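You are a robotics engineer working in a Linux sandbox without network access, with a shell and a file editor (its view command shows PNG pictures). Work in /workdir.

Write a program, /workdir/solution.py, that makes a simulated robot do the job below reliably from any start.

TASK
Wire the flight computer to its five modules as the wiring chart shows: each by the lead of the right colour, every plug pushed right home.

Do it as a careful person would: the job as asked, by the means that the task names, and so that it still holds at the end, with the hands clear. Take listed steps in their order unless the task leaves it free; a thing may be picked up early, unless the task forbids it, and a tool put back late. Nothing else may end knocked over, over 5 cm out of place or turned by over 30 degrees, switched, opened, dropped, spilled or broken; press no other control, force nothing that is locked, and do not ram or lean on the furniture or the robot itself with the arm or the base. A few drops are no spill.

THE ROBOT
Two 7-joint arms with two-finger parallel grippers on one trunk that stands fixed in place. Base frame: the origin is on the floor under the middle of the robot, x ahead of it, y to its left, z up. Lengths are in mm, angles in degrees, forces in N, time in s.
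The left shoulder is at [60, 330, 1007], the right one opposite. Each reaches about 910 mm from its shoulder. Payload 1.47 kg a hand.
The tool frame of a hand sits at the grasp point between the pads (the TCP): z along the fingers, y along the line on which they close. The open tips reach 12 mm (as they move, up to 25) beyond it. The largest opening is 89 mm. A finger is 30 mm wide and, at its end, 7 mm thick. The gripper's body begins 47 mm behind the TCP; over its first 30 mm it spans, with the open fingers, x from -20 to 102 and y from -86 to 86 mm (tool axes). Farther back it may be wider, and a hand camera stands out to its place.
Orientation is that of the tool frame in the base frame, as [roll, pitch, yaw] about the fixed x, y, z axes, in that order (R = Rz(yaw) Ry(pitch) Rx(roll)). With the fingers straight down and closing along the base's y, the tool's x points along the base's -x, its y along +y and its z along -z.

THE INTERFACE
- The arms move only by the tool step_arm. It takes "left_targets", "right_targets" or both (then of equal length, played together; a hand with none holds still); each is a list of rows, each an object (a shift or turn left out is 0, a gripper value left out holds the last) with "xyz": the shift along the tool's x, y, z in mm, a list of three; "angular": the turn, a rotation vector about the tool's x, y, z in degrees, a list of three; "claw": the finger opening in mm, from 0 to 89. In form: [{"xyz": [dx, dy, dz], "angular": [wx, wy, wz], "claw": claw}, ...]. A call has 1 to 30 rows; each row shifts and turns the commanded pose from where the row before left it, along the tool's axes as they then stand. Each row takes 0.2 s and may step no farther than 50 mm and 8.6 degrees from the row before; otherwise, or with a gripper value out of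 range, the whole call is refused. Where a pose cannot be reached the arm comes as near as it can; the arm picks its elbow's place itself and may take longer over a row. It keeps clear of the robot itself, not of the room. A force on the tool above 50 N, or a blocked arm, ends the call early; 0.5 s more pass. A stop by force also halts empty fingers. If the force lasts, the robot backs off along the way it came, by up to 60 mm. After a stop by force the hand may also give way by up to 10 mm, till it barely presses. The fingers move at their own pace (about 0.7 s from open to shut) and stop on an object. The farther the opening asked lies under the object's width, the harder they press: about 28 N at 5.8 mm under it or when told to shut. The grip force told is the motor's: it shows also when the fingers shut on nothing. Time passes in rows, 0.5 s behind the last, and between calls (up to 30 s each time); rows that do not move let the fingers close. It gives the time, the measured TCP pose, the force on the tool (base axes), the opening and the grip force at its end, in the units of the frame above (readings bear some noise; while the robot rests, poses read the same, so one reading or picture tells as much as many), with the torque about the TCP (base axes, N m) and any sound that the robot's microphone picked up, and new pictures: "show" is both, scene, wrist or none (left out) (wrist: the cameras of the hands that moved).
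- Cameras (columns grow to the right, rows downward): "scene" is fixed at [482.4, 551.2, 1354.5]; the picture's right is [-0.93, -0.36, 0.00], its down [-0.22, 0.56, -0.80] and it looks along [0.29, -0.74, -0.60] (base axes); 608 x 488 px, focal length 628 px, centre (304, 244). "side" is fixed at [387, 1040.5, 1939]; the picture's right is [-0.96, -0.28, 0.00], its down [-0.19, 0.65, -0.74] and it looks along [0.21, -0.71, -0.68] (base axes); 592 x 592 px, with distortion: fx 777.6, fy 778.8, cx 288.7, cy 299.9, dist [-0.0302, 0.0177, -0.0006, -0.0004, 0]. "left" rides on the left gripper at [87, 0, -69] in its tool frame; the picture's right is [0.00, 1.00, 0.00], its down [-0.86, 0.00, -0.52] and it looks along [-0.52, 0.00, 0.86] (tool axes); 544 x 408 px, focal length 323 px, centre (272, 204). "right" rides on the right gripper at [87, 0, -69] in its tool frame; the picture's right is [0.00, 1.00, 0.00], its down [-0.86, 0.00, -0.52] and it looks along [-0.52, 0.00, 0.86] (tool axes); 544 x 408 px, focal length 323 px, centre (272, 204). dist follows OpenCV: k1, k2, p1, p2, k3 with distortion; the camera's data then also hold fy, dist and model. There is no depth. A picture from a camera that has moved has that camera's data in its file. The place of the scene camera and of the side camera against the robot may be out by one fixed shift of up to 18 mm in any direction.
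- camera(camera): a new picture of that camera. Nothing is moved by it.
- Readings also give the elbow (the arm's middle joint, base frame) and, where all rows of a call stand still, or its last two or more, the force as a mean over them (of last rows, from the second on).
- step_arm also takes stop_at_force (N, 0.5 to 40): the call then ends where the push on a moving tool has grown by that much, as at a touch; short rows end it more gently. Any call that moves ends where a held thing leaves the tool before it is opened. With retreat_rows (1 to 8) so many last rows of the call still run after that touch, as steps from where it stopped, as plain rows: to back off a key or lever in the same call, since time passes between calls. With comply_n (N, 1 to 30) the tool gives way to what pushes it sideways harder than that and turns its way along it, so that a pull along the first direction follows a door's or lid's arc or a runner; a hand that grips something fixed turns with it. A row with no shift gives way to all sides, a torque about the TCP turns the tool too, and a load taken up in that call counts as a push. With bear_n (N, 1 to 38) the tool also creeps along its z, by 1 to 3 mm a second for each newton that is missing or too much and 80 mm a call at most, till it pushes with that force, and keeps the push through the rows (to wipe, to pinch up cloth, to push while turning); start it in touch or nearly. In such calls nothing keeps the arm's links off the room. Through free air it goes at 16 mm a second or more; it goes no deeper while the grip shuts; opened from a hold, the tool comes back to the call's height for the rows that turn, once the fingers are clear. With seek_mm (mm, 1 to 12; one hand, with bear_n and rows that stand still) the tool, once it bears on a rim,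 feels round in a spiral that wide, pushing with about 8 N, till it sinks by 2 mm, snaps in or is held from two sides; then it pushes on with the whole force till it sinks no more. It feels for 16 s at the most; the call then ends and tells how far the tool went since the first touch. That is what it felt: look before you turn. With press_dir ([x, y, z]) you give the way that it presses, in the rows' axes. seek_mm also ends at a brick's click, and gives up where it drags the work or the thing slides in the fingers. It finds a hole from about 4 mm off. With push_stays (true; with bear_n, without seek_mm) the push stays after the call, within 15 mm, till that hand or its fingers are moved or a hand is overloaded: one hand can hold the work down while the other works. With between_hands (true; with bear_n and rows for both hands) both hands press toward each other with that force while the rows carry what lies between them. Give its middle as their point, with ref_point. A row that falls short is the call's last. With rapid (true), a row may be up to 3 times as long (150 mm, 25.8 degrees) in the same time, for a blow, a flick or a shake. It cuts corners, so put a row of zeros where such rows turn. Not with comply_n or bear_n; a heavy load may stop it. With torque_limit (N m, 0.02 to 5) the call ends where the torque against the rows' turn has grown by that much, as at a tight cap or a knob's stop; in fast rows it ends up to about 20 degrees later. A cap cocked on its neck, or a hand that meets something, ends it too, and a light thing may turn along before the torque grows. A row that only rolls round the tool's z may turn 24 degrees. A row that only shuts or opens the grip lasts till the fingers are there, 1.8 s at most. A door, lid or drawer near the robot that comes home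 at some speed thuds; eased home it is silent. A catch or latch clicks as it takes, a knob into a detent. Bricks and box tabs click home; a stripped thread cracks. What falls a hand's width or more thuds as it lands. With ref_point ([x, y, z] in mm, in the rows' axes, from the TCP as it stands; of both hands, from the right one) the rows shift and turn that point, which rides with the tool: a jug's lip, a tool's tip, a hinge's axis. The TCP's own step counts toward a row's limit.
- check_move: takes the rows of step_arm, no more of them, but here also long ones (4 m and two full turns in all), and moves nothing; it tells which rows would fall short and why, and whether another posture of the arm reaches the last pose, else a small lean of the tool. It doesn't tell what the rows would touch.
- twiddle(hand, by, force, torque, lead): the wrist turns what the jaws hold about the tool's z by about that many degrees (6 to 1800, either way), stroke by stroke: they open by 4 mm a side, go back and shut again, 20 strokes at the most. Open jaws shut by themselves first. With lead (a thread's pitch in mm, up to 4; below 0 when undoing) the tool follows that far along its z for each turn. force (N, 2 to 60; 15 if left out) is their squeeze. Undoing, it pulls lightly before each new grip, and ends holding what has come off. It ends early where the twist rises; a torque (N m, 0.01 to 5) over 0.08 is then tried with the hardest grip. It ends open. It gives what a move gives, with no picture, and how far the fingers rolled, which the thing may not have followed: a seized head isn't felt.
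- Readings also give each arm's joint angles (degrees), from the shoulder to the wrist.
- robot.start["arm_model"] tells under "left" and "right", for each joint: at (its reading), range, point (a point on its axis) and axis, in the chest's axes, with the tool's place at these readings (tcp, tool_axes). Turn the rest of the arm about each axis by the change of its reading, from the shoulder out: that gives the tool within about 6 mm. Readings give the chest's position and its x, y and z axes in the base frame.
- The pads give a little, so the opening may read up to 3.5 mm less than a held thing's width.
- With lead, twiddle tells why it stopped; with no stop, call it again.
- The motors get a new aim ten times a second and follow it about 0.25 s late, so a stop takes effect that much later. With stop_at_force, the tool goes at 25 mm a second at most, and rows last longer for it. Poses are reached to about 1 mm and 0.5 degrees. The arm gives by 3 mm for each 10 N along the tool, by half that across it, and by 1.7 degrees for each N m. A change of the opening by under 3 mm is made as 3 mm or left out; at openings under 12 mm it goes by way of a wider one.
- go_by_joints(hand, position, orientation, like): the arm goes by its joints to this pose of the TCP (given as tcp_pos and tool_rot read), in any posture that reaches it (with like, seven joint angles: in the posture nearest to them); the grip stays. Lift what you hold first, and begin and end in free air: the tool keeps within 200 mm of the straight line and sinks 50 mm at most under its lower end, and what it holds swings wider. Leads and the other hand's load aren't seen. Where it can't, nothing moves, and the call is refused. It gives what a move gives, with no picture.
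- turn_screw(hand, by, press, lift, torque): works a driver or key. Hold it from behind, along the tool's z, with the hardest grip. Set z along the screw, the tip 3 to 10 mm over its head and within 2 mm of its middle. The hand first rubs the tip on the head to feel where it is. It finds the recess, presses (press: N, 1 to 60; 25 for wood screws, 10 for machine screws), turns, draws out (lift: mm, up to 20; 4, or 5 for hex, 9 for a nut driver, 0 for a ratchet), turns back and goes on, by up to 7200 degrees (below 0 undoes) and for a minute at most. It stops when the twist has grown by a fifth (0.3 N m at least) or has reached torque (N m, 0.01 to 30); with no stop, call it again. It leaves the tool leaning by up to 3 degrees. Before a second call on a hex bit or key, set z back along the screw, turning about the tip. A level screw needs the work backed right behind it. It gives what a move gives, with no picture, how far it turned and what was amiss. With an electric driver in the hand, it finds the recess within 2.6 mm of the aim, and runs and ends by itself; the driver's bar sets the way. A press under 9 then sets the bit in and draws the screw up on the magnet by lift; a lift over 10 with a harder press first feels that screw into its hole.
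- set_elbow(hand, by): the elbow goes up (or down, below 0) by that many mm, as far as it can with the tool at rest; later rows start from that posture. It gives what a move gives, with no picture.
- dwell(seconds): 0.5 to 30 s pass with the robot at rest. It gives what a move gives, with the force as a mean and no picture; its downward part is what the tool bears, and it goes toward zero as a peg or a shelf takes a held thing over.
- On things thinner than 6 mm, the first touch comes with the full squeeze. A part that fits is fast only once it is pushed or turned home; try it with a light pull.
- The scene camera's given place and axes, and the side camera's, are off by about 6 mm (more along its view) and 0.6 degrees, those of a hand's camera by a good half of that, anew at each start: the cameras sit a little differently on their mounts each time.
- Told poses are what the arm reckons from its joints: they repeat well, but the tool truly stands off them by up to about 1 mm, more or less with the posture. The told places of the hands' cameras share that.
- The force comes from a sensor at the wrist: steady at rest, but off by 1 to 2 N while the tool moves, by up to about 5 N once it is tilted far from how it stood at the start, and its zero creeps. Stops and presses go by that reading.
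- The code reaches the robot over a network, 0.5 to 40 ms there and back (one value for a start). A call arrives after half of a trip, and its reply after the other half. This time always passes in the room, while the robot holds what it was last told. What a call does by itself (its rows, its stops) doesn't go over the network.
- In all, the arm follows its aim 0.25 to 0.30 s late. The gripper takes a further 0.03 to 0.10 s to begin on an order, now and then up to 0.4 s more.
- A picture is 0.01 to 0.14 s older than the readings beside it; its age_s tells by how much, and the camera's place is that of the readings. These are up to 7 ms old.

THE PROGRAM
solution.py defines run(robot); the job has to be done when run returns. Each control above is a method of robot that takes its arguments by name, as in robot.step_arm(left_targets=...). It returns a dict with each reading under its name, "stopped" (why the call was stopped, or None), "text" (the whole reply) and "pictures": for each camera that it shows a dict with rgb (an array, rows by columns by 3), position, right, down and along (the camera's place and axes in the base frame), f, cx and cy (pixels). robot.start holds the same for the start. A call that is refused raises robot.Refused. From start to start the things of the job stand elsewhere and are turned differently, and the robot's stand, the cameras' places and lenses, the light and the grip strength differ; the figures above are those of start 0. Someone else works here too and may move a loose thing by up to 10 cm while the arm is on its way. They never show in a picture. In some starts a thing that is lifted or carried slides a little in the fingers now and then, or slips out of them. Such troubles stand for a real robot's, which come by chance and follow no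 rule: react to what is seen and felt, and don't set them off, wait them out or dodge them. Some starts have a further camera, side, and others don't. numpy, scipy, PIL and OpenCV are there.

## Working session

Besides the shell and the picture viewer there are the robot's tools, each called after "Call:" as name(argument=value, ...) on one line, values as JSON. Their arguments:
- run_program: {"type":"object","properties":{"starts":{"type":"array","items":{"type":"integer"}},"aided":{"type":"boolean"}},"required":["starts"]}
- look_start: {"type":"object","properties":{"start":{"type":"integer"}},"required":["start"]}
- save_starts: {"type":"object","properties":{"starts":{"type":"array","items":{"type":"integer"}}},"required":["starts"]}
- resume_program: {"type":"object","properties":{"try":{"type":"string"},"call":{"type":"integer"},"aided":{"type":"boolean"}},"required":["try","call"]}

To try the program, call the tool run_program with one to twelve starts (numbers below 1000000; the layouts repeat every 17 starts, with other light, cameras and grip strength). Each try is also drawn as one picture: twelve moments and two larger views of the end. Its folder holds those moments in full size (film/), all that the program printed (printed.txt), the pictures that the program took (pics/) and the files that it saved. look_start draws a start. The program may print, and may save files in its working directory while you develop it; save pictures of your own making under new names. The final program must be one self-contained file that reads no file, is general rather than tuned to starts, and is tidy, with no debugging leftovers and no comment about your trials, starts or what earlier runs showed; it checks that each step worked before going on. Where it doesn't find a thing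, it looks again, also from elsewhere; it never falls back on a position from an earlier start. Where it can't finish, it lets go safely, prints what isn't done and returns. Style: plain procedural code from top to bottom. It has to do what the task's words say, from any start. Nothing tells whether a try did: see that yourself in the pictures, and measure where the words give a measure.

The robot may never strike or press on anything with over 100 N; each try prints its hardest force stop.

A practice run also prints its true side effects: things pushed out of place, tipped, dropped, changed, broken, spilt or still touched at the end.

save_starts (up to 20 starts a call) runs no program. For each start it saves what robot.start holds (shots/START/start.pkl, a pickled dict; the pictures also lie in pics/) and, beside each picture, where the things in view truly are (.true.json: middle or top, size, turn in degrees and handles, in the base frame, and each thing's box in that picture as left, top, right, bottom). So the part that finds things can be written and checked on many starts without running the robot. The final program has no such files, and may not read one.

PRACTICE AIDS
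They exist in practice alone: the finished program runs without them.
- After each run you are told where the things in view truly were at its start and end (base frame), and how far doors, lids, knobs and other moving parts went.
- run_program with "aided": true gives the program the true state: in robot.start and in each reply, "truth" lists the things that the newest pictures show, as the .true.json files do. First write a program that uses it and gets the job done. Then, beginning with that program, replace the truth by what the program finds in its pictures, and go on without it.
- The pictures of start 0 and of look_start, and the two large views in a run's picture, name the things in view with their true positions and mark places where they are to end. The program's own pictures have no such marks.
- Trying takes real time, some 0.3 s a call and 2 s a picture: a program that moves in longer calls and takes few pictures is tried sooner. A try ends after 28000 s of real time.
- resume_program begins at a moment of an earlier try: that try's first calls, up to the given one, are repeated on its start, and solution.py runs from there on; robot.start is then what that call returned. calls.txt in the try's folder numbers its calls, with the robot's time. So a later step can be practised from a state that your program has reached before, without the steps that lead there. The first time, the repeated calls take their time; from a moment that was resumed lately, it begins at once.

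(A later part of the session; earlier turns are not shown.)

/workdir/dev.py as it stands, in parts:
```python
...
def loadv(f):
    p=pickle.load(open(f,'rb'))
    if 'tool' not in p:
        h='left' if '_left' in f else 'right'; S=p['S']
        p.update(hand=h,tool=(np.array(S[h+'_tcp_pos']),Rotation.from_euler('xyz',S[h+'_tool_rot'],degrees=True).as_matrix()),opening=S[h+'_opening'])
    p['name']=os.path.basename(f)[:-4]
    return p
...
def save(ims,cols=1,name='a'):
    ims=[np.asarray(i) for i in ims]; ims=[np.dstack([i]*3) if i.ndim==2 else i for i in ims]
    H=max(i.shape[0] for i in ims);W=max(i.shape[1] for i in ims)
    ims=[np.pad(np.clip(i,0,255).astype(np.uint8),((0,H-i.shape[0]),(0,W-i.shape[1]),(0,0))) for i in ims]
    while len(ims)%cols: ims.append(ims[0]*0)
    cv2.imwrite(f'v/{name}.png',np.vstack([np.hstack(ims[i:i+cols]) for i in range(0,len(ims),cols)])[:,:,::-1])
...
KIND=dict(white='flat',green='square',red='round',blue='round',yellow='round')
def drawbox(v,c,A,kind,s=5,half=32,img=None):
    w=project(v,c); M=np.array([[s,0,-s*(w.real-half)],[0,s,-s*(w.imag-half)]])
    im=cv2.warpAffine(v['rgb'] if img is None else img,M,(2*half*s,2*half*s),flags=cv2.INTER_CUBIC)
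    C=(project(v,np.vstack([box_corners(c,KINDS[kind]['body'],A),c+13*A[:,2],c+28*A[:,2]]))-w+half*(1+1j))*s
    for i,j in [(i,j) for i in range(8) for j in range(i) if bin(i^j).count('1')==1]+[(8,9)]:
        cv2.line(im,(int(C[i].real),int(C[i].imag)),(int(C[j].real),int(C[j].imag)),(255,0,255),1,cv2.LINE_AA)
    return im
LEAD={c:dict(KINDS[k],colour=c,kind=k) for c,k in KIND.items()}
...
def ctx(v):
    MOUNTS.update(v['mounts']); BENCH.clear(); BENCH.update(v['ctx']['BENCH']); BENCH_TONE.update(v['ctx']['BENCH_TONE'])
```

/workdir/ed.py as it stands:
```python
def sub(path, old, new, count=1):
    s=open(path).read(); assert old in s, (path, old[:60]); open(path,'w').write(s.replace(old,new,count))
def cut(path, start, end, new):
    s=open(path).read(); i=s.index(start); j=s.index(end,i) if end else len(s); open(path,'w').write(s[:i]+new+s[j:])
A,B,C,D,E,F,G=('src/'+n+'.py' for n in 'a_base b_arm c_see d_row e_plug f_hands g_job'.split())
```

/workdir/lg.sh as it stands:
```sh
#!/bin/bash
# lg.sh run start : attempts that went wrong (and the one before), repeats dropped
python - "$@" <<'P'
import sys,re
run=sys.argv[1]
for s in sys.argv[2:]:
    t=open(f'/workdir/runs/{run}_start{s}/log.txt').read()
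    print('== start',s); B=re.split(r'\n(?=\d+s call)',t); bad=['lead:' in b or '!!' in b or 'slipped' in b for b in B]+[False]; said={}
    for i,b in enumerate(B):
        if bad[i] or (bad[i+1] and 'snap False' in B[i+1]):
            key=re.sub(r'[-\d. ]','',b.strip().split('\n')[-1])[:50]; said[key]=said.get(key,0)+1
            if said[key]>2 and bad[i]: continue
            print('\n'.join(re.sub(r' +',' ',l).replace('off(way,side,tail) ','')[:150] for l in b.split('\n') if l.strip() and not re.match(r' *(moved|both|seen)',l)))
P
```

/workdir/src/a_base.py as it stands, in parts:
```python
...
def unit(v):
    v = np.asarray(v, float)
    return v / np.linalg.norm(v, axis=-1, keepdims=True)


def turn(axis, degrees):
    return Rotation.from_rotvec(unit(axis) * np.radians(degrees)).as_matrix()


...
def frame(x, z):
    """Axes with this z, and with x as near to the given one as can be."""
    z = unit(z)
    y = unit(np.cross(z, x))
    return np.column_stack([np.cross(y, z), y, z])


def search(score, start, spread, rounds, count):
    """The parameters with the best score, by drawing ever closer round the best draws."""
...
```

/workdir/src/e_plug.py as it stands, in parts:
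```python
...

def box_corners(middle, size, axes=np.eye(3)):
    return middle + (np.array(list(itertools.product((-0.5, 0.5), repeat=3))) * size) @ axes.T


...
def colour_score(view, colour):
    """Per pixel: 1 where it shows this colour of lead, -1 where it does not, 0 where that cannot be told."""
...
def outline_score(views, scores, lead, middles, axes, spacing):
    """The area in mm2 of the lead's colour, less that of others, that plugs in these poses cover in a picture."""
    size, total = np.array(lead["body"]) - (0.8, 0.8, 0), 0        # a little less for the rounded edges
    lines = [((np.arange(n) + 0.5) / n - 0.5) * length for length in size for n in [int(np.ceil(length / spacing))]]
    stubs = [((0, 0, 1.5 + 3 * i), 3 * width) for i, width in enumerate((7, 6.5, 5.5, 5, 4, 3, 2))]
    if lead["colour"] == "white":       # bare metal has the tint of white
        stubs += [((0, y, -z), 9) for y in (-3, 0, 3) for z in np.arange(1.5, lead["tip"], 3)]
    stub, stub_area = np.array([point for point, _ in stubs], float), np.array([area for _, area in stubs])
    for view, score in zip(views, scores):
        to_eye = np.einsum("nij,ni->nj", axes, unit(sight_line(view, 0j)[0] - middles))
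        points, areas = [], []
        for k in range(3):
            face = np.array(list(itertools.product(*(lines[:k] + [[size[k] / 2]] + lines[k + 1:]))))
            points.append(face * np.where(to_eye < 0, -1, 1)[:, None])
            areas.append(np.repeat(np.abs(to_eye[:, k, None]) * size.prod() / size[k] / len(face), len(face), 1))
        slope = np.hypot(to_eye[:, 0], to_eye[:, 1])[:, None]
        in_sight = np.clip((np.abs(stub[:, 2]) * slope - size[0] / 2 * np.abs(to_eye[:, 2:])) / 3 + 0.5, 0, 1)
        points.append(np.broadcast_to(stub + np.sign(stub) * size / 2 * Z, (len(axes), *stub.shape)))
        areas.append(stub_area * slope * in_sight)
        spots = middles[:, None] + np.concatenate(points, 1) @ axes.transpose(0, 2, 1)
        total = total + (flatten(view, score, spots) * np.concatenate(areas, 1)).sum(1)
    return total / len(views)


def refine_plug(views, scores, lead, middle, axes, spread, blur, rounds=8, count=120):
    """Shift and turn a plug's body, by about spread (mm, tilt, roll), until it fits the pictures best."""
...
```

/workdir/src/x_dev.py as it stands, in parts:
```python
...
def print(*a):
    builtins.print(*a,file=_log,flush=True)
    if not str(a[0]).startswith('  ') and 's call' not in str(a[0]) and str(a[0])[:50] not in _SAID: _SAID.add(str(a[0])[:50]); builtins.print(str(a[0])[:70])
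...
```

Call:
run_program(starts=[1,5,14,19,2,8], aided=true)

```text
start 1: the program ran to its end; ended at 792 s after 593 calls; force stops 0; side effects: none; picture: runs/023_start1/film.png
truly, at the start (base frame, mm): white lead middle [826.0, 221.0, 743.0]; white plug middle [722.0, 262.0, 745.0], turned -97.0 degrees; white plug middle [715.0, 207.0, 745.0], turned -97.0 degrees; yellow lead middle [801.0, 114.0, 743.0]; yellow plug middle [687.0, 126.0, 746.0], turned -82.0 degrees; yellow plug middle [695.0, 70.0, 746.0], turned -82.0 degrees; green lead middle [788.0, 9.0, 743.0]; green plug middle [679.0, -22.0, 746.0], turned -60.0 degrees; green plug middle [707.0, -70.0, 746.0], turned -60.0 degrees; blue lead middle [790.0, -155.0, 743.0]; blue plug middle [689.0, -129.0, 746.0], turned -107.0 degrees; blue plug middle [673.0, -182.0, 746.0], turned -107.0 degrees; red lead middle [842.0, -245.0, 743.0]; red plug middle [740.0, -195.0, 746.0], turned -84.0 degrees; red plug middle [746.0, -250.0, 746.0], turned -85.0 degrees; brown carton back wall middle [415.0, 735.0, 751.0], turned to 178.0 degrees (shut 90.0, open 0.0)
truly, at the end (base frame, mm): white lead middle [544.0, -126.0, 803.0]; white plug middle [584.0, -214.0, 785.0], turned 0.0 degrees; white plug middle [583.0, -67.0, 784.0], turned 179.0 degrees; yellow lead middle [561.0, -14.0, 803.0]; yellow plug middle [583.0, -140.0, 782.0], turned -3.0 degrees; yellow plug middle [583.0, 56.0, 781.0], turned 180.0 degrees; green lead middle [624.0, -162.0, 830.0]; green plug middle [583.0, -26.0, 781.0], turned 180.0 degrees; green plug middle [583.0, -290.0, 782.0], turned 0.0 degrees; blue lead middle [571.0, 187.0, 802.0]; blue plug middle [583.0, 170.0, 781.0], turned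 -90.0 degrees; blue plug middle [583.0, 97.0, 781.0], turned -1.0 degrees; red lead middle [615.0, 124.0, 796.0]; red plug middle [583.0, 245.0, 783.0], turned 90.0 degrees; red plug middle [583.0, 15.0, 783.0], turned 1.0 degrees; red tape gun middle [464.0, 449.0, 769.0], turned 2.0 degrees
truly, parts that move: brown carton back wall turns from 90 (shut) to 0 (open) degrees: 178 at the start, 178 to 178 on the way, 178 at the end
white lead: the right hand did not get to the plug
red lead: the plug did not snap in

start 5: the program ran to its end; ended at 690 s after 589 calls; force stops 0; side effects: none; picture: runs/023_start5/film.png
truly, at the start (base frame, mm): white lead middle [813.0, 65.0, 743.0]; white plug middle [715.0, 120.0, 745.0], turned -104.0 degrees; white plug middle [702.0, 66.0, 746.0], turned -106.0 degrees; yellow lead middle [809.0, 18.0, 744.0]; yellow plug middle [695.0, 24.0, 746.0], turned -81.0 degrees; yellow plug middle [706.0, -31.0, 746.0], turned -79.0 degrees; green lead middle [801.0, -134.0, 744.0]; green plug middle [702.0, -79.0, 746.0], turned -106.0 degrees; green plug middle [688.0, -133.0, 746.0], turned -103.0 degrees; blue lead middle [820.0, -208.0, 744.0]; blue plug middle [709.0, -233.0, 746.0], turned -65.0 degrees; blue plug middle [733.0, -280.0, 746.0], turned -64.0 degrees; red lead middle [799.0, -446.0, 743.0]; red plug middle [718.0, -369.0, 746.0], turned -119.0 degrees; red plug middle [691.0, -418.0, 746.0], turned -119.0 degrees; red tape gun middle [464.0, 349.0, 769.0], turned 2.0 degrees
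truly, at the end (base frame, mm): white lead middle [813.0, 65.0, 743.0]; white plug middle [715.0, 120.0, 745.0], turned -104.0 degrees; white plug middle [702.0, 66.0, 746.0], turned -106.0 degrees; yellow lead middle [809.0, 18.0, 744.0]; yellow plug middle [695.0, 24.0, 746.0], turned -81.0 degrees; yellow plug middle [706.0, -31.0, 746.0], turned -79.0 degrees; green lead middle [746.0, -196.0, 743.0]; green plug middle [697.0, -84.0, 746.0], turned -146.0 degrees; green plug middle [669.0, -130.0, 746.0], turned -150.0 degrees; blue lead middle [639.0, 54.0, 855.0]; blue plug middle [583.0, 70.0, 781.0], turned -180.0 degrees; blue plug middle [583.0, -3.0, 781.0], turned 0.0 degrees; red lead middle [799.0, -446.0, 743.0]; red plug middle [718.0, -369.0, 746.0], turned -119.0 degrees; red plug middle [691.0, -418.0, 746.0], turned -119.0 degrees; red tape gun middle [464.0, 349.0, 769.0], turned 2.0 degrees
solution.py:1327: RuntimeWarning: invalid value encountered in arccos
  print(f"   in {hand} pic {_N[0]-1} off(way,side,tail) {A.T@e} tilt {t.get('tilt')} wanted {np.degrees(np.arccos(abs(A[2,2]))):.0f}")
white lead: the lead cannot be reached

start 14: the program ran to its end; ended at 693 s after 508 calls; force stops 0; side effects: none; picture: runs/023_start14/film.png
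truly, at the start (base frame, mm): white lead middle [816.0, 117.0, 743.0]; white plug middle [705.0, 104.0, 745.0], turned -69.0 degrees; white plug middle [725.0, 51.0, 745.0], turned -69.0 degrees; yellow lead middle [809.0, -88.0, 743.0]; yellow plug middle [721.0, -16.0, 746.0], turned -115.0 degrees; yellow plug middle [697.0, -66.0, 746.0], turned -115.0 degrees; green lead middle [804.0, -229.0, 744.0]; green plug middle [720.0, -154.0, 746.0], turned -120.0 degrees; green plug middle [692.0, -202.0, 746.0], turned -120.0 degrees; blue lead middle [844.0, -285.0, 743.0]; blue plug middle [776.0, -228.0, 746.0], turned -87.0 degrees; blue plug middle [779.0, -284.0, 746.0], turned -88.0 degrees; red lead middle [805.0, -378.0, 743.0]; red plug middle [693.0, -386.0, 746.0], turned -72.0 degrees; red plug middle [711.0, -439.0, 746.0], turned -72.0 degrees; red tape gun middle [464.0, 299.0, 769.0], turned 2.0 degrees
truly, at the end (base frame, mm): white lead middle [816.0, 117.0, 743.0]; white plug middle [705.0, 104.0, 745.0], turned -69.0 degrees; white plug middle [725.0, 51.0, 745.0], turned -69.0 degrees; yellow lead middle [809.0, -89.0, 743.0]; yellow plug middle [721.0, -16.0, 746.0], turned -115.0 degrees; yellow plug middle [697.0, -67.0, 746.0], turned -116.0 degrees; green lead middle [810.0, -221.0, 743.0]; green plug middle [724.0, -154.0, 746.0], turned -113.0 degrees; green plug middle [694.0, -202.0, 746.0], turned -114.0 degrees; blue lead middle [752.0, -93.0, 749.0]; blue plug middle [783.0, 2.0, 747.0], turned -148.0 degrees; blue plug middle [671.0, -111.0, 748.0], turned -38.0 degrees; red lead middle [805.0, -378.0, 743.0]; red plug middle [693.0, -386.0, 746.0], turned -72.0 degrees; red plug middle [711.0, -439.0, 746.0], turned -72.0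 degrees; red tape gun middle [464.0, 299.0, 769.0], turned 2.0 degrees
blue lead: no plug is seen hanging
blue lead: the lead cannot be reached

start 19: the program ran to its end; ended at 750 s after 571 calls; force stops 0; side effects: none; picture: runs/023_start19/film.png
truly, at the start (base frame, mm): white lead middle [802.0, 180.0, 744.0]; white plug middle [714.0, 250.0, 745.0], turned -113.0 degrees; white plug middle [692.0, 198.0, 745.0], turned -113.0 degrees; yellow lead middle [808.0, 135.0, 743.0]; yellow plug middle [692.0, 156.0, 746.0], turned -90.0 degrees; yellow plug middle [702.0, 101.0, 746.0], turned -87.0 degrees; green lead middle [794.0, 5.0, 743.0]; green plug middle [680.0, 6.0, 746.0], turned -77.0 degrees; green plug middle [693.0, -48.0, 746.0], turned -77.0 degrees; blue lead middle [834.0, -146.0, 743.0]; blue plug middle [730.0, -119.0, 746.0], turned -99.0 degrees; blue plug middle [722.0, -175.0, 746.0], turned -99.0 degrees; red lead middle [814.0, -329.0, 743.0]; red plug middle [724.0, -263.0, 746.0], turned -111.0 degrees; red plug middle [703.0, -315.0, 746.0], turned -111.0 degrees; red tape gun middle [464.0, 449.0, 769.0], turned 2.0 degrees
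truly, at the end (base frame, mm): white lead middle [642.0, -150.0, 833.0]; white plug middle [583.0, -67.0, 783.0], turned 180.0 degrees; white plug middle [582.0, -215.0, 784.0], turned 0.0 degrees; yellow lead middle [562.0, -13.0, 802.0]; yellow plug middle [583.0, -140.0, 782.0], turned -2.0 degrees; yellow plug middle [583.0, 56.0, 781.0], turned 180.0 degrees; green lead middle [623.0, -162.0, 836.0]; green plug middle [583.0, -26.0, 781.0], turned 180.0 degrees; green plug middle [583.0, -290.0, 781.0], turned 0.0 degrees; blue lead middle [635.0, 170.0, 836.0]; blue plug middle [583.0, 170.0, 781.0], turned -180.0 degrees; blue plug middle [583.0, 97.0, 781.0], turned -1.0 degrees; red lead middle [628.0, 137.0, 845.0]; red plug middle [583.0, 245.0, 783.0], turned 180.0 degrees; red plug middle [583.0, 15.0, 783.0], turned 1.0 degrees; red tape gun middle [464.0, 449.0, 769.0], turned 2.0 degrees
red lead: the plug did not snap in
solution.py:1327: RuntimeWarning: invalid value encountered in arccos
  print(f"   in {hand} pic {_N[0]-1} off(way,side,tail) {A.T@e} tilt {t.get('tilt')} wanted {np.degrees(np.arccos(abs(A[2,2]))):.0f}")

start 2: the program ran to its end; ended at 925 s after 678 calls; force stops 0; side effects: none; picture: runs/023_start2/film.png
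truly, at the start (base frame, mm): white lead middle [802.0, 180.0, 744.0]; white plug middle [714.0, 250.0, 745.0], turned -113.0 degrees; white plug middle [692.0, 198.0, 745.0], turned -113.0 degrees; yellow lead middle [808.0, 135.0, 743.0]; yellow plug middle [692.0, 156.0, 746.0], turned -90.0 degrees; yellow plug middle [702.0, 101.0, 746.0], turned -87.0 degrees; green lead middle [794.0, 5.0, 743.0]; green plug middle [680.0, 6.0, 746.0], turned -77.0 degrees; green plug middle [693.0, -48.0, 746.0], turned -77.0 degrees; blue lead middle [834.0, -146.0, 743.0]; blue plug middle [730.0, -119.0, 746.0], turned -99.0 degrees; blue plug middle [722.0, -175.0, 746.0], turned -99.0 degrees; red lead middle [814.0, -329.0, 743.0]; red plug middle [724.0, -263.0, 746.0], turned -111.0 degrees; red plug middle [703.0, -315.0, 746.0], turned -111.0 degrees; red tape gun middle [464.0, 449.0, 769.0], turned 2.0 degrees
truly, at the end (base frame, mm): white lead middle [525.0, -147.0, 792.0]; white plug middle [582.0, -215.0, 784.0], turned 0.0 degrees; white plug middle [584.0, -67.0, 784.0], turned -179.0 degrees; yellow lead middle [605.0, -39.0, 790.0]; yellow plug middle [583.0, 56.0, 781.0], turned 90.0 degrees; yellow plug middle [583.0, -140.0, 781.0], turned 91.0 degrees; green lead middle [624.0, -162.0, 832.0]; green plug middle [583.0, -26.0, 781.0], turned 180.0 degrees; green plug middle [583.0, -290.0, 781.0], turned 0.0 degrees; blue lead middle [634.0, 172.0, 836.0]; blue plug middle [583.0, 170.0, 781.0], turned -179.0 degrees; blue plug middle [583.0, 97.0, 781.0], turned -1.0 degrees; red lead middle [627.0, 137.0, 846.0]; red plug middle [583.0, 245.0, 783.0], turned -180.0 degrees; red plug middle [583.0, 15.0, 783.0], turned 1.0 degrees; red tape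 gun middle [464.0, 449.0, 769.0], turned 2.0 degrees
white lead: the plug did not snap in
solution.py:1327: RuntimeWarning: invalid value encountered in arccos
  print(f"   in {hand} pic {_N[0]-1} off(way,side,tail) {A.T@e} tilt {t.get('tilt')} wanted {np.degrees(np.arccos(abs(A[2,2]))):.0f}")
red lead: the plug did not snap in

start 8: the program ran to its end; ended at 876 s after 717 calls; force stops 0; side effects: lm red lead a is still touched; picture: runs/023_start8/film.png
truly, at the start (base frame, mm): white lead middle [786.0, 169.0, 743.0]; white plug middle [677.0, 145.0, 745.0], turned -63.0 degrees; white plug middle [703.0, 95.0, 745.0], turned -63.0 degrees; yellow lead middle [796.0, 38.0, 743.0]; yellow plug middle [687.0, 4.0, 746.0], turned -58.0 degrees; yellow plug middle [717.0, -43.0, 746.0], turned -59.0 degrees; green lead middle [823.0, -174.0, 744.0]; green plug middle [734.0, -106.0, 746.0], turned -115.0 degrees; green plug middle [709.0, -156.0, 747.0], turned -116.0 degrees; blue lead middle [828.0, -204.0, 744.0]; blue plug middle [697.0, -200.0, 746.0], turned -84.0 degrees; blue plug middle [749.0, -271.0, 746.0], turned -73.0 degrees; red lead middle [869.0, -351.0, 742.0]; red plug middle [787.0, -320.0, 746.0], turned -75.0 degrees; red plug middle [801.0, -374.0, 746.0], turned -75.0 degrees; red tape gun middle [464.0, 349.0, 769.0], turned 2.0 degrees
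truly, at the end (base frame, mm): white lead middle [642.0, -249.0, 840.0]; white plug middle [583.0, -167.0, 784.0], turned 180.0 degrees; white plug middle [583.0, -315.0, 783.0], turned 1.0 degrees; yellow lead middle [638.0, -149.0, 835.0]; yellow plug middle [583.0, -44.0, 781.0], turned 180.0 degrees; yellow plug middle [583.0, -240.0, 781.0], turned 0.0 degrees; green lead middle [808.0, -194.0, 743.0]; green plug middle [733.0, -106.0, 746.0], turned -124.0 degrees; green plug middle [709.0, -147.0, 746.0], turned -132.0 degrees; blue lead middle [639.0, 54.0, 856.0]; blue plug middle [583.0, 70.0, 781.0], turned -180.0 degrees; blue plug middle [583.0, -3.0, 781.0], turned 0.0 degrees; red lead middle [644.0, -33.0, 1110.0]; red plug middle [641.0, -85.0, 1232.0], turned -15.0 degrees; red plug middle [664.0, -31.0, 924.0], turned 158.0 degrees; red tape gun middle [464.0, 349.0, 769.0], turned 2.0 degrees
red lead: the left hand missed the lead
```

```bash
cd /workdir; sed -i 's/np.degrees(np.arccos(abs(A\[2,2\])))/np.degrees(np.arccos(min(abs(A[2,2]),1)))/' src/x_dev.py; ./lg.sh 023 1 5 14 19 2 8 | cut -c1-160
```

```text
== start 1
260s call 214 pic 47 white done 1 L front R None
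 in left pic 47 [-0.4 1.5 -1.3] tilt 50 wanted 50
white lead: the right hand did not get to the plug
466s call 373 pic 76 red done 0 L None R front
 hangs [677.6 62. 910.7] off [ 19.6 -12.4 -8.2] tail [0.04, -0.17, 0.98] twist 3 err [ 2.6 -2. -2.8] tilt 11 yaw 98.0 z [889.0, 938.0]
 relook [ 0.3 0.1 -0.4] tail [0.06, -0.18, 0.98] share 0.93 err [ 2.9 -1.9 -3.2] tilt 11 yaw 98.0 z [889.0, 938.0]
 shut 12.0 F [ 0.8 0.2 -1.6] lean 20
 in left pic 80 [-6.4 2.1 2.7] tilt 12 wanted 11
496s call 396 pic 81 red done 0 L rear R front
 in left pic 81 [-6.3 1.1 3.6] tilt 2 wanted 0
 insert left snap False 18.0s end [-1.1 -2. 3.9] turned 0.7 open 12.0 F [1.5 1.3 7.5] q [ 21. 47. -3. 144. 17. -80. 5.] ['ch: [-0.5, -1.5, -1.2]']
 in left pic 82 [-7.5 1.5 4.3] tilt 9 wanted 0
 insert left snap False 18.0s end [-5.3 0.1 4. ] turned 1.2 open 12.0 F [ 0.2 -0.4 5.6] q [ 20. 47. -3. 145. 16. -81. 6.] ['touch: [0.1, 0.3, 0.0]']
 in left pic 83 [-8.2 1.3 4.4] tilt 9 wanted 0
 insert left snap False 17.9s end [ 4.2 -2.7 -0.8] turned 0.5 open 12.0 F [ 3.9 -1.2 5.5] q [ 21. 48. -2. 142. 18. -79. 5.] ['ch: [-0.1, -3.4, -5.3]']
red lead: the plug did not snap in
== start 5
159s call 135 pic 29 white done 0 L None R None
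 kinked 1.0
white lead: the lead cannot be reached
178s call 152 pic 33 white done 0 L None R None
 kinked 1.0
white lead: the lead cannot be reached
== start 14
88s call 69 pic 17 blue done 0 L None R front
blue lead: no plug is seen hanging
107s call 83 pic 20 blue done 0 L None R front
blue lead: no plug is seen hanging
173s call 128 pic 26 blue done 0 L None R None
 kinked 1.0
 choice right front [-19.5 0. 20.5] at [ 724.7 -286.4 748.1] width 12 cost 1 way [-0.08, 0.06, -1.0] q [ -5. 54. 10. 69. -5. 62. -51.]
 relook [-0.4 -0.1 0.4] tail [0.59, 0.81, -0.04] share 0.94 err [1.5 2.3 0.6] tilt 90 yaw -35.0 z [740.0, 757.0]
 shut 16.5 F [-0.1 0.2 0.4]
 in right pic 31 [ 0.1 0.2 -3.4] tilt 90 wanted 88
 !! askew right front 16.5
226s call 167 pic 32 blue done 0 L None R None
 kinked 1.0
 choice right carry [ 0. -20. 24.] at [ 786.9 -179.7 747.6] width 3.4 cost 192 way [0.0, -0.0, -1.0] q [ 17. 66. -1. 50. -21. 58. 79.]
 !! stopped 190 step_arm stopped in row 4 (right hand): the force on the tool changed by as much as was asked; the commanded pose now l
 shut 2.7 F [-1.3 -0.4 2.3]
 in right pic 36 [ 60.2 31.9 -32.5] tilt 50 wanted 87
315s call 231 pic 43 blue done 0 L None R carry
 lay right [ 702. -318.4 791.6] from [ 706.2 -234.3 1197.8] x [0.84, 0.48, -0.26] cost -21 effort 15 10 edge False q [ 6. 13. -3. 76. 18. 60. -31.] [ 
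 !! refused right [ 789.2 -214.7 900.5] [ 10. 50. -4. 59. 12. 58. 141.] -> [ 746.2 -218.6 1174. ] [ 7. 22. -3. 68. 18. 59. -30.] other [ 420.1 380. 10
336s call 240 pic 43 blue done 0 L None R None
 kinked 0.2
 kinked 1.0
 choice right front [-19.5 0. 20.5] at [ 704.1 -241.2 747.7] width 12 cost 104 way [0.04, 0.01, -1.0] q [12. 44. -4. 87. 4. 46. 40.]
 relook [-0.3 -0.7 -0.3] tail [0.84, -0.55, -0.01] share 0.95 err [ 1.5 -0.1 -0.6] tilt 90 yaw -123.0 z [740.0, 757.0]
 !! stopped 265 step_arm stopped in row 1 (right hand): the force on the tool changed by as much as was asked; the commanded pose now l
 shut 16.8 F [0. 0.2 2. ]
 in right pic 48 [ 2.4 -0.5 -2. ] tilt 90 wanted 90
 !! askew right front 16.8
393s call 278 pic 49 blue done 0 L None R None
 kinked 1.0
blue lead: the lead cannot be reached
417s call 297 pic 53 blue done 0 L None R None
 kinked 1.0
blue lead: the lead cannot be reached
== start 19
432s call 351 pic 69 red done 0 L None R front
 hangs [651.4 69.5 914.2] off [-7. -5.5 -4.7] tail [0.0, 0.03, 1.0] twist 4 err [ 0.4 -0.4 1.7] tilt 3 yaw 166.0 z [889.0, 937.0]
 relook [ 0.6 0. -0.5] tail [0.01, 0.02, 1.0] share 0.94 err [ 1. -0.4 1.2] tilt 3 yaw 166.0 z [889.0, 937.0]
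 shut 12.1 F [-0.7 0.1 -0.5] lean 21
 in left pic 73 [-2.1 -0.1 -0.7] tilt 2 wanted 1
465s call 374 pic 74 red done 0 L rear R front
 in left pic 74 [-1.4 0.2 -0.6] tilt 1 wanted 0
 insert left snap False 17.7s end [3.8 0.3 3.5] turned 0.8 open 12.1 F [-4.3 1.1 7.6] q [ 20. 46. -3. 144. 16. -78. 5.] ['ouch: [3.1, 0.1, -3.6]']
 in left pic 75 [-1.5 0.2 0.3] tilt 6 wanted 0
 insert left snap False 17.8s end [-5.6 -1. 6.1] turned 0.7 open 12.1 F [ 1.5 -0.7 6.8] q [ 21. 46. -2. 145. 17. -79. 5.] ['ch: [-0.4, -1.4, -1.5]']
 in left pic 76 [-2.3 0.1 1.5] tilt 14 wanted 0
 insert left snap False 18.0s end [10.8 -0.1 2.5] turned 1.6 open 12.1 F [11.1 0.3 4.3] q [ 20. 47. -3. 142. 16. -78. 5.] ['uch: [3.7, -0.2, -2.3]']
red lead: the plug did not snap in
== start 2
195s call 161 pic 34 white done 0 L front R None
 hangs [668.6 -41.7 914.6] off [10.7 3.1 -4.4] tail [0.08, 0.04, 1.0] twist 11 err [ 1.6 0.3 -0.4] tilt 1 yaw 24.0 z [893.0, 940.0]
 relook [ 0.3 0.4 -0.6] tail [0.15, 0.07, 0.99] share 0.92 err [ 2. 0.8 -1. ] tilt 1 yaw 24.0 z [893.0, 940.0]
 shut 10.1 F [-0.1 -1.9 0.2] lean 20
 in right pic 41 [ 4.3 -0.3 1.5] tilt 3 wanted 10
231s call 193 pic 42 white done 0 L front R rear
 in right pic 42 [ 4.1 -0. 0.7] tilt 7 wanted 0
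 insert right snap False 12.2s end [-3.6 -8. 8.3] turned 1.4 open 10.1 F [ 5. -4.9 7.4] q [ 25. 47. -2. 143. 23. -79. 5.] ['uch: [-2.9, -8.0, 0.3]']
 in right pic 43 [ 3.9 -0. 0.7] tilt 7 wanted 0
 insert right snap False 8.1s end [-8.7 -0.5 0.8] turned 3.2 open 10.1 F [ 2. -2.3 0. ] q [ 26. 51. -2. 141. 23. -84. 7.] ['ch: [-3.4, -1.4, -6.2]']
 in right pic 44 [4.2 0.3 0.8] tilt 6 wanted 0
 insert right snap False 17.3s end [5.4 1.6 6.5] turned 3.4 open 10.1 F [-0.1 -6.7 8.9] q [ 27. 49. -1. 139. 28. -79. 4.] ['ouch: [0.5, 1.5, -1.7]']
white lead: the plug did not snap in
384s call 296 pic 60 yellow done 0 L None R None
 kinked 1.0
 choice left carry [ 0. 0. 22.] at [740.1 141.9 744. ] width 3.4 cost 59 way [0.0, 0.0, -1.0] q [12. 64. 7. 51. -7. 65. 76.]
 !! stopped 322 step_arm stopped in row 4 (left hand): the force on the tool changed by as much as was asked; the commanded pose now li
 shut 3.1 F [ 0.2 -0.2 0.1]
 in left pic 64 [ 33.4 22.8 -60.5] tilt 49 wanted 88
601s call 457 pic 88 red done 0 L None R front
 hangs [648.9 70. 912.2] off [-8.9 -4.1 -6.8] tail [0.03, 0.03, 1.0] twist 7 err [ 0.9 0. -0.3] tilt 3 yaw 166.0 z [889.0, 937.0]
 relook [ 0.5 0. -0.3] tail [0.04, 0.02, 1.0] share 0.92 err [ 1.5 0.1 -0.6] tilt 3 yaw 166.0 z [889.0, 937.0]
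 shut 12.1 F [0.7 0.1 0.1] lean 21
 in left pic 94 [-1.2 -0.4 1. ] tilt 1 wanted 2
640s call 487 pic 95 red done 0 L rear R front
 in left pic 95 [-1.3 0.3 0.6] tilt 2 wanted 0
 insert left snap False 17.8s end [3.6 0.7 2.8] turned 2.4 open 12.1 F [3.3 0.6 8.2] q [ 21. 47. -2. 143. 21. -78. 5.] ['uch: [2.2, -0.4, -3.2]']
 in left pic 96 [-1.9 0.4 1. ] tilt 4 wanted nan
 insert left snap False 17.8s end [-5.2 -0.2 6.2] turned 1.4 open 12.1 F [-1.2 -0.6 8.9] q [ 20. 45. -3. 146. 15. -79. 5.] ['ouch: [0.1, 0.4, -0.8]']
 in left pic 97 [-1.7 -0.2 1.9] tilt 10 wanted 0
 insert left snap False 17.9s end [9.8 0.8 3.5] turned 0.6 open 12.1 F [-0.7 0.6 3.6] q [ 20. 46. -3. 143. 16. -77. 5.] ['ouch: [3.9, 0.0, -1.3]']
red lead: the plug did not snap in
== start 8
461s call 350 pic 68 red done 0 L None R front
 hangs [668.6 -24.1 945.7] off [10.3 -0.2 27.5] tail [0.39, -0.18, 0.9] twist -8 err [ 1.8 -0.2 -0.8] tilt 27 yaw 155.0 z [923.0, 971.0]
 relook [ 0.7 -0. -0.6] tail [0.46, -0.2, 0.86] share 0.96 err [ 2.6 -0.2 -1.4] tilt 27 yaw 155.0 z [923.0, 971.0]
red lead: the left hand missed the lead
535s call 410 pic 78 red done 0 L None R front
 hangs [666.6 -32. 931.8] off [ 8.2 -8.1 13.6] tail [0.36, -0.13, 0.92] twist -9 err [ 1.8 -0.1 0.2] tilt 24 yaw 155.0 z [908.0, 957.0]
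 relook [ 0.7 -0.1 -0.6] tail [0.42, -0.15, 0.89] share 0.95 err [ 2.5 -0.2 -0.4] tilt 24 yaw 155.0 z [908.0, 957.0]
red lead: the left hand missed the lead
```

```bash
cd /workdir; python zv.py 272 280 90 023 19 74 75 76 / 023 2 95 96 97 2>&1 | tail -1; cat zv.py; for s in 1 19 2 8 5; do awk '/call/{c=$6} /in (left|right) pic/{o=$0} /snap True/{sub(/.*tail\)/,"",o); sub(/turned.*/,"",$0); print c, o, $0}' runs/023_start$s/log.txt | tr -s ' ' | sed 's/insert//;s/snap True//;s/wanted.*  *\(left\|right\)/\1/'; done
```

```text
import sys
exec(open('/workdir/dev.py').read())
# zv.py cx cy half  run start i j / run start ...
cx,cy,half=map(int,sys.argv[1:4]); ims=[]
for part in ' '.join(sys.argv[4:]).split('/'):
    run,s,*idx=part.split()
    for i in idx:
        v=loadv(glob.glob(f'runs/{run}_start{s}/p{int(i):03d}_*.pkl')[0])
        im=v['rgb'][max(cy-half,0):cy+half,max(cx-half,0):cx+half]; im=np.uint8(255*(im/255)**0.75)
        im=cv2.resize(im,None,fx=200/half,fy=200/half,interpolation=cv2.INTER_CUBIC)
        cv2.putText(im,f"s{s} {i} {v['hand'][0]} c{v.get('call')}",(3,14),0,.5,(255,255,0),1,cv2.LINE_AA); ims.append(im)
save(ims,4)
blue [-1.9 1.9 -0.5] tilt 1 left  4.7s end [ 1.7 -0.7 -1.1] 
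blue [-0.2 1.4 -3.4] tilt 0 left  3.9s end [ 0.4 -0.5 1.5] 
white [ 0.4 0.1 -2.3] tilt 4 right  8.3s end [-1.2 -0.8 -1.2] 
white [ 0.9 0.3 -0.9] tilt 0 right  7.7s end [-2.6 0.9 -0.9] 
yellow [-2.7 0. -1.5] tilt 1 right  3.7s end [ 1.6 0.4 -0. ] 
yellow [ 2. 0.2 -0.8] tilt 0 right  7.7s end [-3.1 1. -0.4] 
red [-2.5 0.8 4.3] tilt 1 left  4.8s end [ 1.7 -0.8 -5.7] 
red [ 0. 1.1 -2.3] tilt 0 left  4.5s end [ 0.4 -1.1 1.6] 
green [-1.5 0.3 -0.9] tilt 1 right  4.0s end [ 0.6 -0.3 -1.1] 
green [ 2.4 -0.2 -2.6] tilt 1 right  8.1s end [-3.4 0.2 -0.4] 
blue [-0.3 -0.1 -1.7] tilt 1 left  3.7s end [-0.3 0.1 0.8] 
blue [ 1. -0.1 -4.1] tilt 0 left  3.4s end [-0.8 -0.2 3.7] 
white [ 1.3 0.1 -2.9] tilt 4 right  7.1s end [-3.8 -0.7 1.8] 
white [ 0.1 0.9 -0.8] tilt 0 right  4.2s end [-0.7 0.3 0.3] 
yellow [-2.2 0.6 -0.5] tilt 2 right  4.1s end [ 1.2 0. -0.1] 
yellow [-0.4 -0. -1.7] tilt 0 right  3.6s end [-0.6 -0. 1.5] 
red [-1.4 0. -1.6] tilt 1 left  4.3s end [ 0.1 -0.3 0.7] 
red [-0.4 0.5 -1.2] tilt 1 left  4.5s end [-0.9 -0.5 0.5] 
green [ 0. -0. -0.5] tilt 2 right  3.6s end [-0.5 0.1 -0.7] 
green [-0.5 0.6 -1.8] tilt 1 right  3.7s end [0. 0.2 1.2] 
blue [-1.7 -0.1 -1.6] tilt 1 left  3.8s end [1.2 0.8 0.8] 
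blue [ 0.6 -0.1 -2.4] tilt 0 left  3.4s end [-0.5 0.4 1.9] 
white [-0.4 -0. -2.5] tilt 4 right  8.5s end [-1.8 -0.8 1.1] 
white [ 0.5 0.5 -2.2] tilt 0 right  4.7s end [-1.8 -0.3 1.6] 
yellow [-2. -0.2 1. ] tilt 4 right  7.3s end [ 1.5 -0.5 -2.2] 
yellow [ 0.6 -0.3 -2.9] tilt 0 right  3.6s end [-1.3 0.4 2.1] 
red [-2.3 0.1 1.2] tilt 1 left  4.5s end [ 1.7 1.1 -1.8] 
red [ 0.1 -0.1 -3.1] tilt 0 left  4.0s end [0.1 0.3 2.4] 
green [-1.2 0.5 0.2] tilt 0 right  4.0s end [ 0.4 -0.6 -1.2] 
green [ 0.5 -0.3 -1.1] tilt 1 right  4.0s end [-1.3 0.1 0.4] 
blue [-2.1 -0.1 -2.3] tilt 2 left  4.0s end [ 1.1 -0.5 1.3] 
blue [-0.7 -0.6 -1.5] tilt 1 left  3.9s end [-0.2 -0.3 1.2] 
white [ 1.6 0. -3.6] tilt 4 right  8.4s end [-2.4 -1.2 0.5] 
white [ 0.3 1. -0.8] tilt 1 right  5.4s end [-0.5 -0.3 -0.4] 
yellow [-0.5 0.1 -2. ] tilt 2 right  4.1s end [-0.8 -0.4 1.2] 
yellow [ 0.6 0.9 -4.6] tilt 1 right  5.4s end [-1. -0.4 3.4] 
blue [-0.9 0.4 -2.3] tilt 1 left  3.6s end [-0.2 -0.6 1.1] 
blue [-0.6 0. -3.7] tilt 1 left  3.6s end [-0.7 -0.7 2.4] 
```

View /workdir/v/a.png

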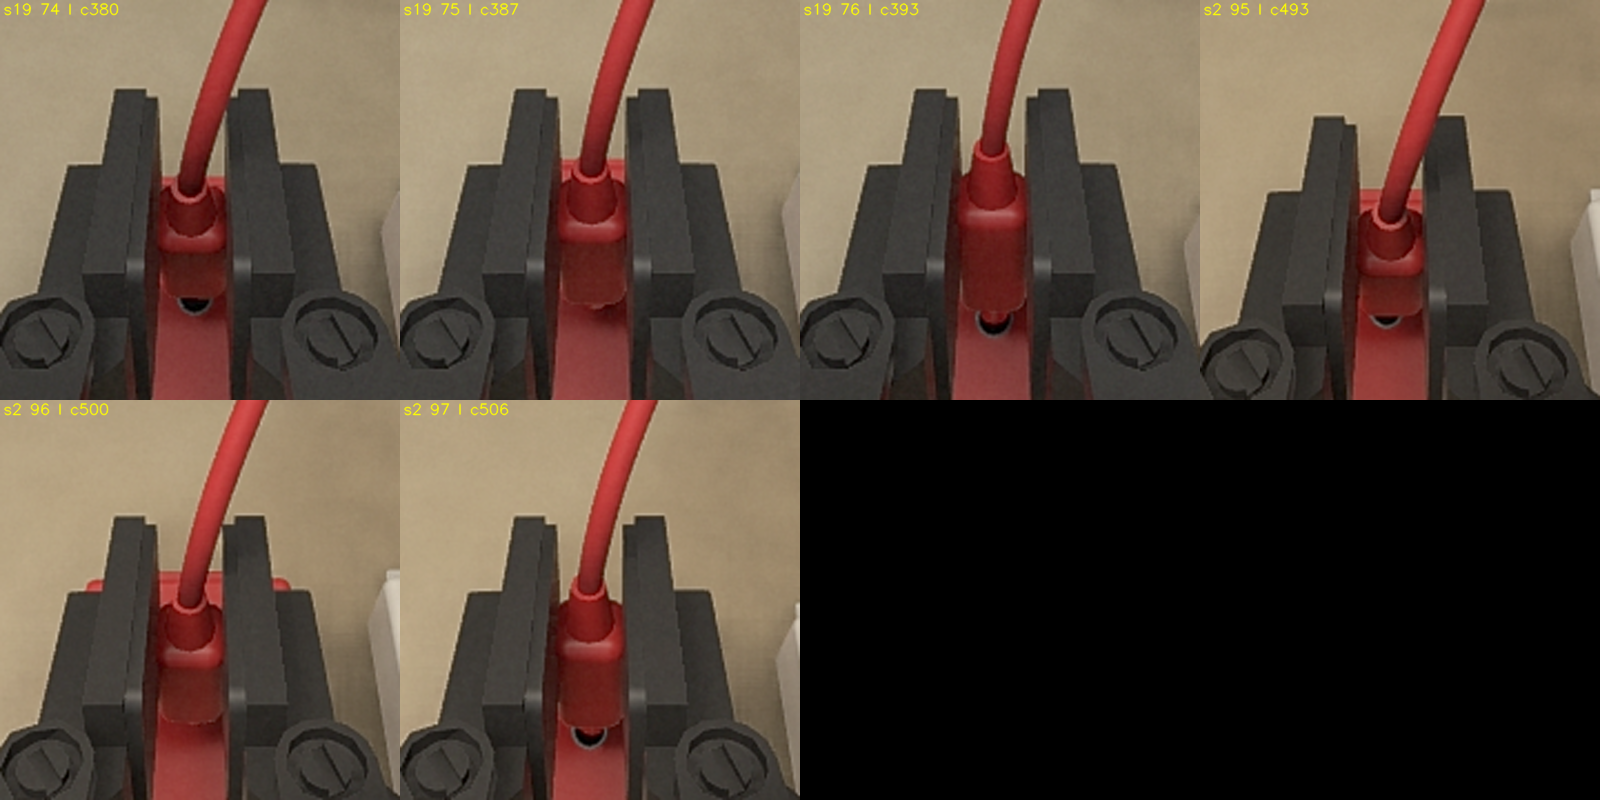

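```bash
cd /workdir; cat > hang_cases.py <<'E'
exec(open('/workdir/dev.py').read())
import re
def cases(runs):
    for f in sorted(sum((glob.glob(f'runs/{r}_start*/log.txt') for r in runs),[])):
        d=os.path.dirname(f); B=re.split(r'\n(?=\d+s call)',open(f).read())
        for b,nx in zip(B,B[1:]):
            if 'hangs' in b and 'relook' in b:
                c=b.split()[5]; m=re.search(r'in \w+ pic (\d+)',b); last=int(m.group(1))-1 if m else int(nx.split()[4])-1
                V=[loadv(glob.glob(f'{d}/p{i:03d}_*.pkl')[0]) for i in (last-2,last-1,last)]
                est=np.array(re.search(r'hangs \[([^]]*)\]',b).group(1).split(),float)
                T=[t for t in V[2]['S'].get('truth',[]) if t['name']==c+' plug']
                if T: yield d[5:],c,V,est,min(T,key=lambda t:np.linalg.norm(t['centre']-est))
E
cat > t30.py <<'E'
exec(open('/workdir/hang_cases.py').read())
ims=[];n={}
for d,c,V,est,t in cases(['023']):
    if t['tilt']>3 or n.get(c,0)>=(2 if c=='white' else 1) or c=='blue': continue
    n[c]=n.get(c,0)+1; ctx(V[0]); tip={'red':10}.get(c,LEAD[c]['tip']); m=np.array(t['centre'],float)+Z*(tip+13.5-(tip+38)/2)
    A=turn(Z,t['yaw']+90); print(d,c,t)
    for v in (V[0],V[2]):
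        sc=colour_score(v,c); h=26 if v is V[0] else 39; s=234//(2*h)*1
        ims+=[cv2.resize(drawbox(v,m,A,KIND[c],6,h,img),(260,260),interpolation=cv2.INTER_AREA) for img in (np.uint8(255*(v['rgb']/255)**.75),np.uint8(np.dstack([sc*127+128]*3)))]
save([ims[4*j+i] for i in range(4) for j in range(len(ims)//4)],len(ims)//4)
E
python t30.py | cut -c1-250
```

```text
023_start1 white {'name': 'white plug', 'centre': [661.0, -37.0, 916.0], 'size': [17.0, 10.0, 47.0], 'yaw': 18.0, 'tilt': 2, 'foot_top_z': [892.0, 940.0]}
023_start1 yellow {'name': 'yellow plug', 'centre': [668.0, 30.0, 913.0], 'size': [12.0, 12.0, 52.0], 'yaw': 17.0, 'tilt': 1, 'foot_top_z': [886.0, 939.0]}
023_start1 green {'name': 'green plug', 'centre': [653.0, -120.0, 913.0], 'size': [16.0, 13.0, 51.0], 'yaw': 18.0, 'tilt': 2, 'foot_top_z': [887.0, 938.0]}
023_start19 white {'name': 'white plug', 'centre': [654.0, -42.0, 916.0], 'size': [17.0, 10.0, 47.0], 'yaw': 16.0, 'tilt': 2, 'foot_top_z': [892.0, 939.0]}
023_start19 red {'name': 'red plug', 'centre': [651.0, 70.0, 913.0], 'size': [12.0, 12.0, 48.0], 'yaw': 166.0, 'tilt': 3, 'foot_top_z': [889.0, 937.0]}
```

View /workdir/v/a.png

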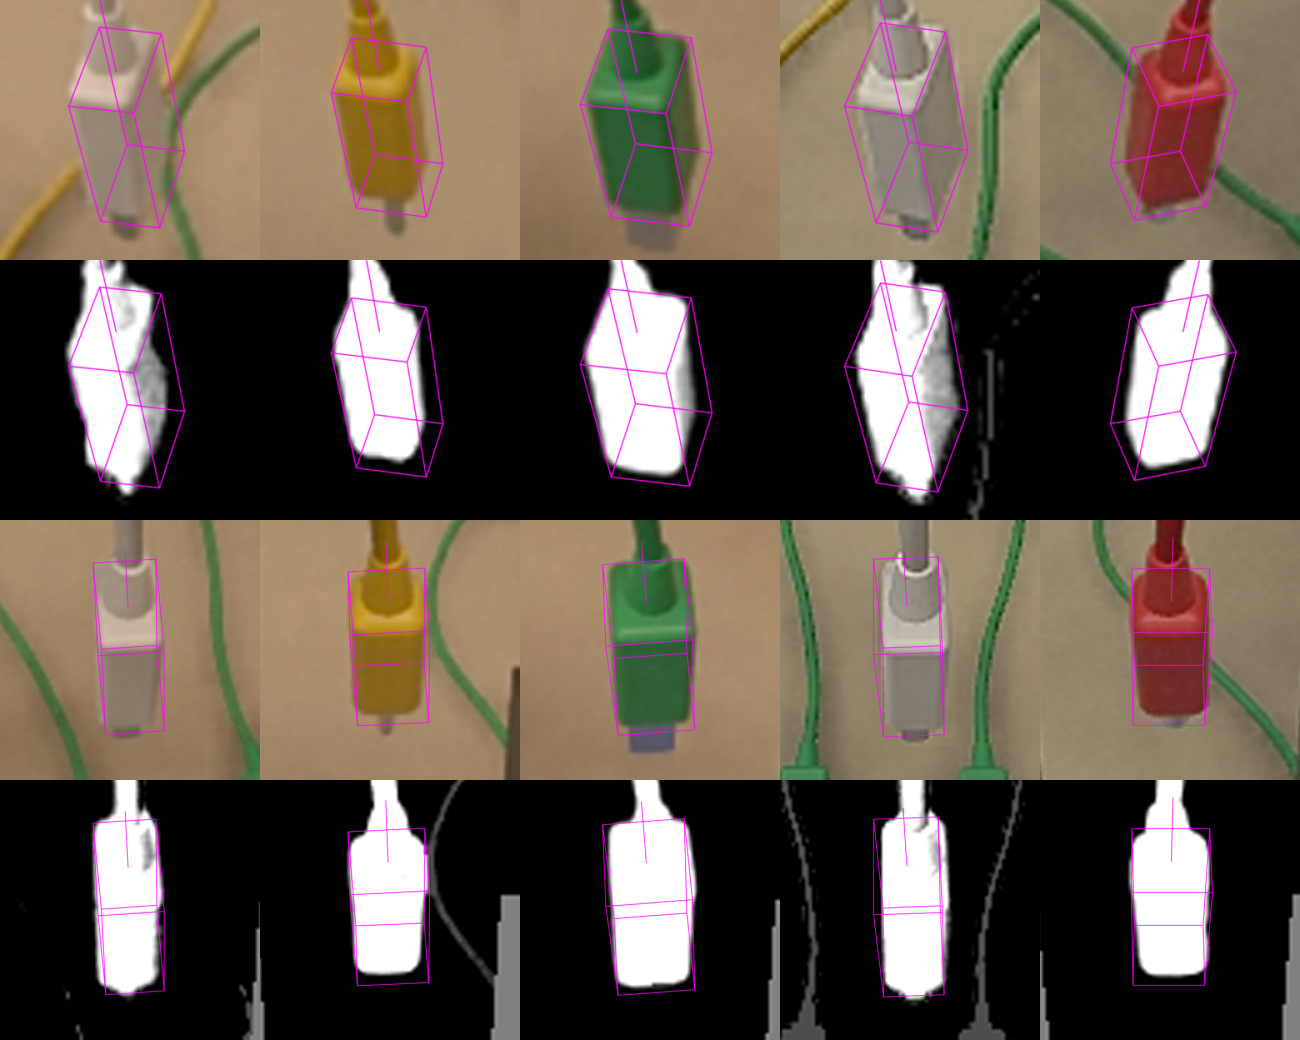

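```bash
cd /workdir; python - <<'E'
from ed import *
sub(E,'''    size, total = np.array(lead["body"]) - (0.8, 0.8, 0), 0        # a little less for the rounded edges
''','''    size, total = np.array(lead["body"]) - ROUNDING, 0
''')
sub(E,'''def box_corners(''','''ROUNDING = np.array([0.8, 0.8, 0])      # by how much its rounded edges make a plug's body look smaller
STUBS = [7, 6.5, 5.5, 5, 4, 3, 2]
TIPW = [9]


def box_corners(''')
sub(E,'enumerate((7, 6.5, 5.5, 5, 4, 3, 2))','enumerate(STUBS)')
sub(E,'[((0, y, -z), 9) for y in (-3, 0, 3)','[((0, y, -z), TIPW[0]) for y in (-4, 0, 4)')
E
cat > t31.py <<'E'
exec(open('/workdir/hang_cases.py').read())
from multiprocessing import Pool
CS=[c for c in cases(['023']) if c[4]['tilt']<=3]
def one(a):
    i,(r,st,tw)=a; d,c,V,est,t=CS[i]; ctx(V[0]); ROUNDING[:]=r; STUBS[:]=st; TIPW[0]=tw; lead=LEAD[c]
    tip={'red':10}.get(c,lead['tip']); m0=np.array(t['centre'],float)+Z*(tip+13.5-(tip+38)/2); way=unit(V[2]['tool'][1][:,2]*(1,1,0)); A=frame(np.cross(way,Z),Z)
    sc=[colour_score(v,c) for v in V]; m,A,_=refine_plug(V[:2],sc[:2],lead,est,A,(1.5,4,10),.9); m,A,_=refine_plug(V+V[2:],sc+sc[2:],lead,m,A,(1,3,15),.9)
    e=m-m0; return c,e@way,e[2],np.degrees(A[:,2]@way),(e-27*A[:,2])@way
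print(len(CS))
S0=[7,6.5,5.5,5,4,3,2]; S1=[7,6.5,6,5,3.4,3.4,3.4,3,3]; S2=[7,6.5,6,5,3.4,3.4,3.4,3,3,3,3,2,2]
for par in (((.8,.8,0),S0,9),((.8,.8,2.5),S0,9),((1.2,1.2,2.5),S1,6),((1.2,1.2,3.5),S1,6),((1.2,1.2,2.5),S2,6),((.8,1.6,2.5),S2,9)):
    with Pool(2) as p: R=p.map(one,[(i,par) for i in range(len(CS))])
    print(par[0],len(par[1]),par[2])
    for name,sel in (('white',lambda c:c=='white'),('green',lambda c:c=='green'),('round',lambda c:KIND[c]=='round')):
        M=np.array([r[1:] for r in R if sel(r[0])]); print('    ',name,len(M),'way,z,tilt,tip',M.mean(0),M.std(0))
E
time python t31.py
```

```text
15
(0.8, 0.8, 0) 7 9
     white 5 way,z,tilt,tip [ 0.3  1.9  4.7 -1.9] [1.  1.6 2.2 0.2]
     green 3 way,z,tilt,tip [0.9 1.  0.7 0.6] [0.6 0.3 0.9 0.9]
     round 7 way,z,tilt,tip [1.3 1.  0.9 0.9] [0.6 0.9 0.8 0.6]
(0.8, 0.8, 2.5) 7 9
     white 5 way,z,tilt,tip [ 0.2  2.   7.8 -3.5] [0.9 1.4 2.8 0.5]
     green 3 way,z,tilt,tip [ 0.4  1.4  3.6 -1.2] [0.6 0.4 1.3 1.1]
     round 7 way,z,tilt,tip [ 1.   1.   2.8 -0.4] [0.6 0.9 0.9 0.5]
(1.2, 1.2, 2.5) 9 6
     white 5 way,z,tilt,tip [-0.3  2.3  5.6 -2.9] [0.9 1.6 2.6 0.4]
     green 3 way,z,tilt,tip [ 0.1  1.8  2.6 -1.2] [0.6 0.4 1.  1. ]
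     round 7 way,z,tilt,tip [ 0.6  1.2  2.2 -0.4] [0.6 0.8 0.9 0.5]
(1.2, 1.2, 3.5) 9 6
     white 5 way,z,tilt,tip [-0.3  2.4  6.3 -3.3] [0.9 1.6 2.6 0.3]
     green 3 way,z,tilt,tip [-0.1  2.1  3.4 -1.7] [0.5 0.4 1.2 1. ]
     round 7 way,z,tilt,tip [ 0.4  1.3  2.8 -0.9] [0.6 0.8 0.8 0.5]
(1.2, 1.2, 2.5) 13 6
     white 5 way,z,tilt,tip [-0.3  2.2  4.8 -2.5] [0.9 1.4 3.1 0.6]
     green 3 way,z,tilt,tip [-0.   1.9  1.2 -0.6] [0.6 0.6 1.2 1.2]
     round 7 way,z,tilt,tip [0.7 1.1 1.3 0.1] [0.7 1.  0.8 0.8]
(0.8, 1.6, 2.5) 13 9
     white 5 way,z,tilt,tip [-0.3  2.4  5.3 -2.8] [1.  1.5 3.2 0.5]
     green 3 way,z,tilt,tip [ 0.1  1.6  1.2 -0.4] [0.6 0.5 1.3 1.2]
     round 7 way,z,tilt,tip [ 0.6  0.9  1.5 -0. ] [0.7 1.1 0.7 0.9]
real	0m7.703s
user	0m12.597s
sys	0m1.612s
```

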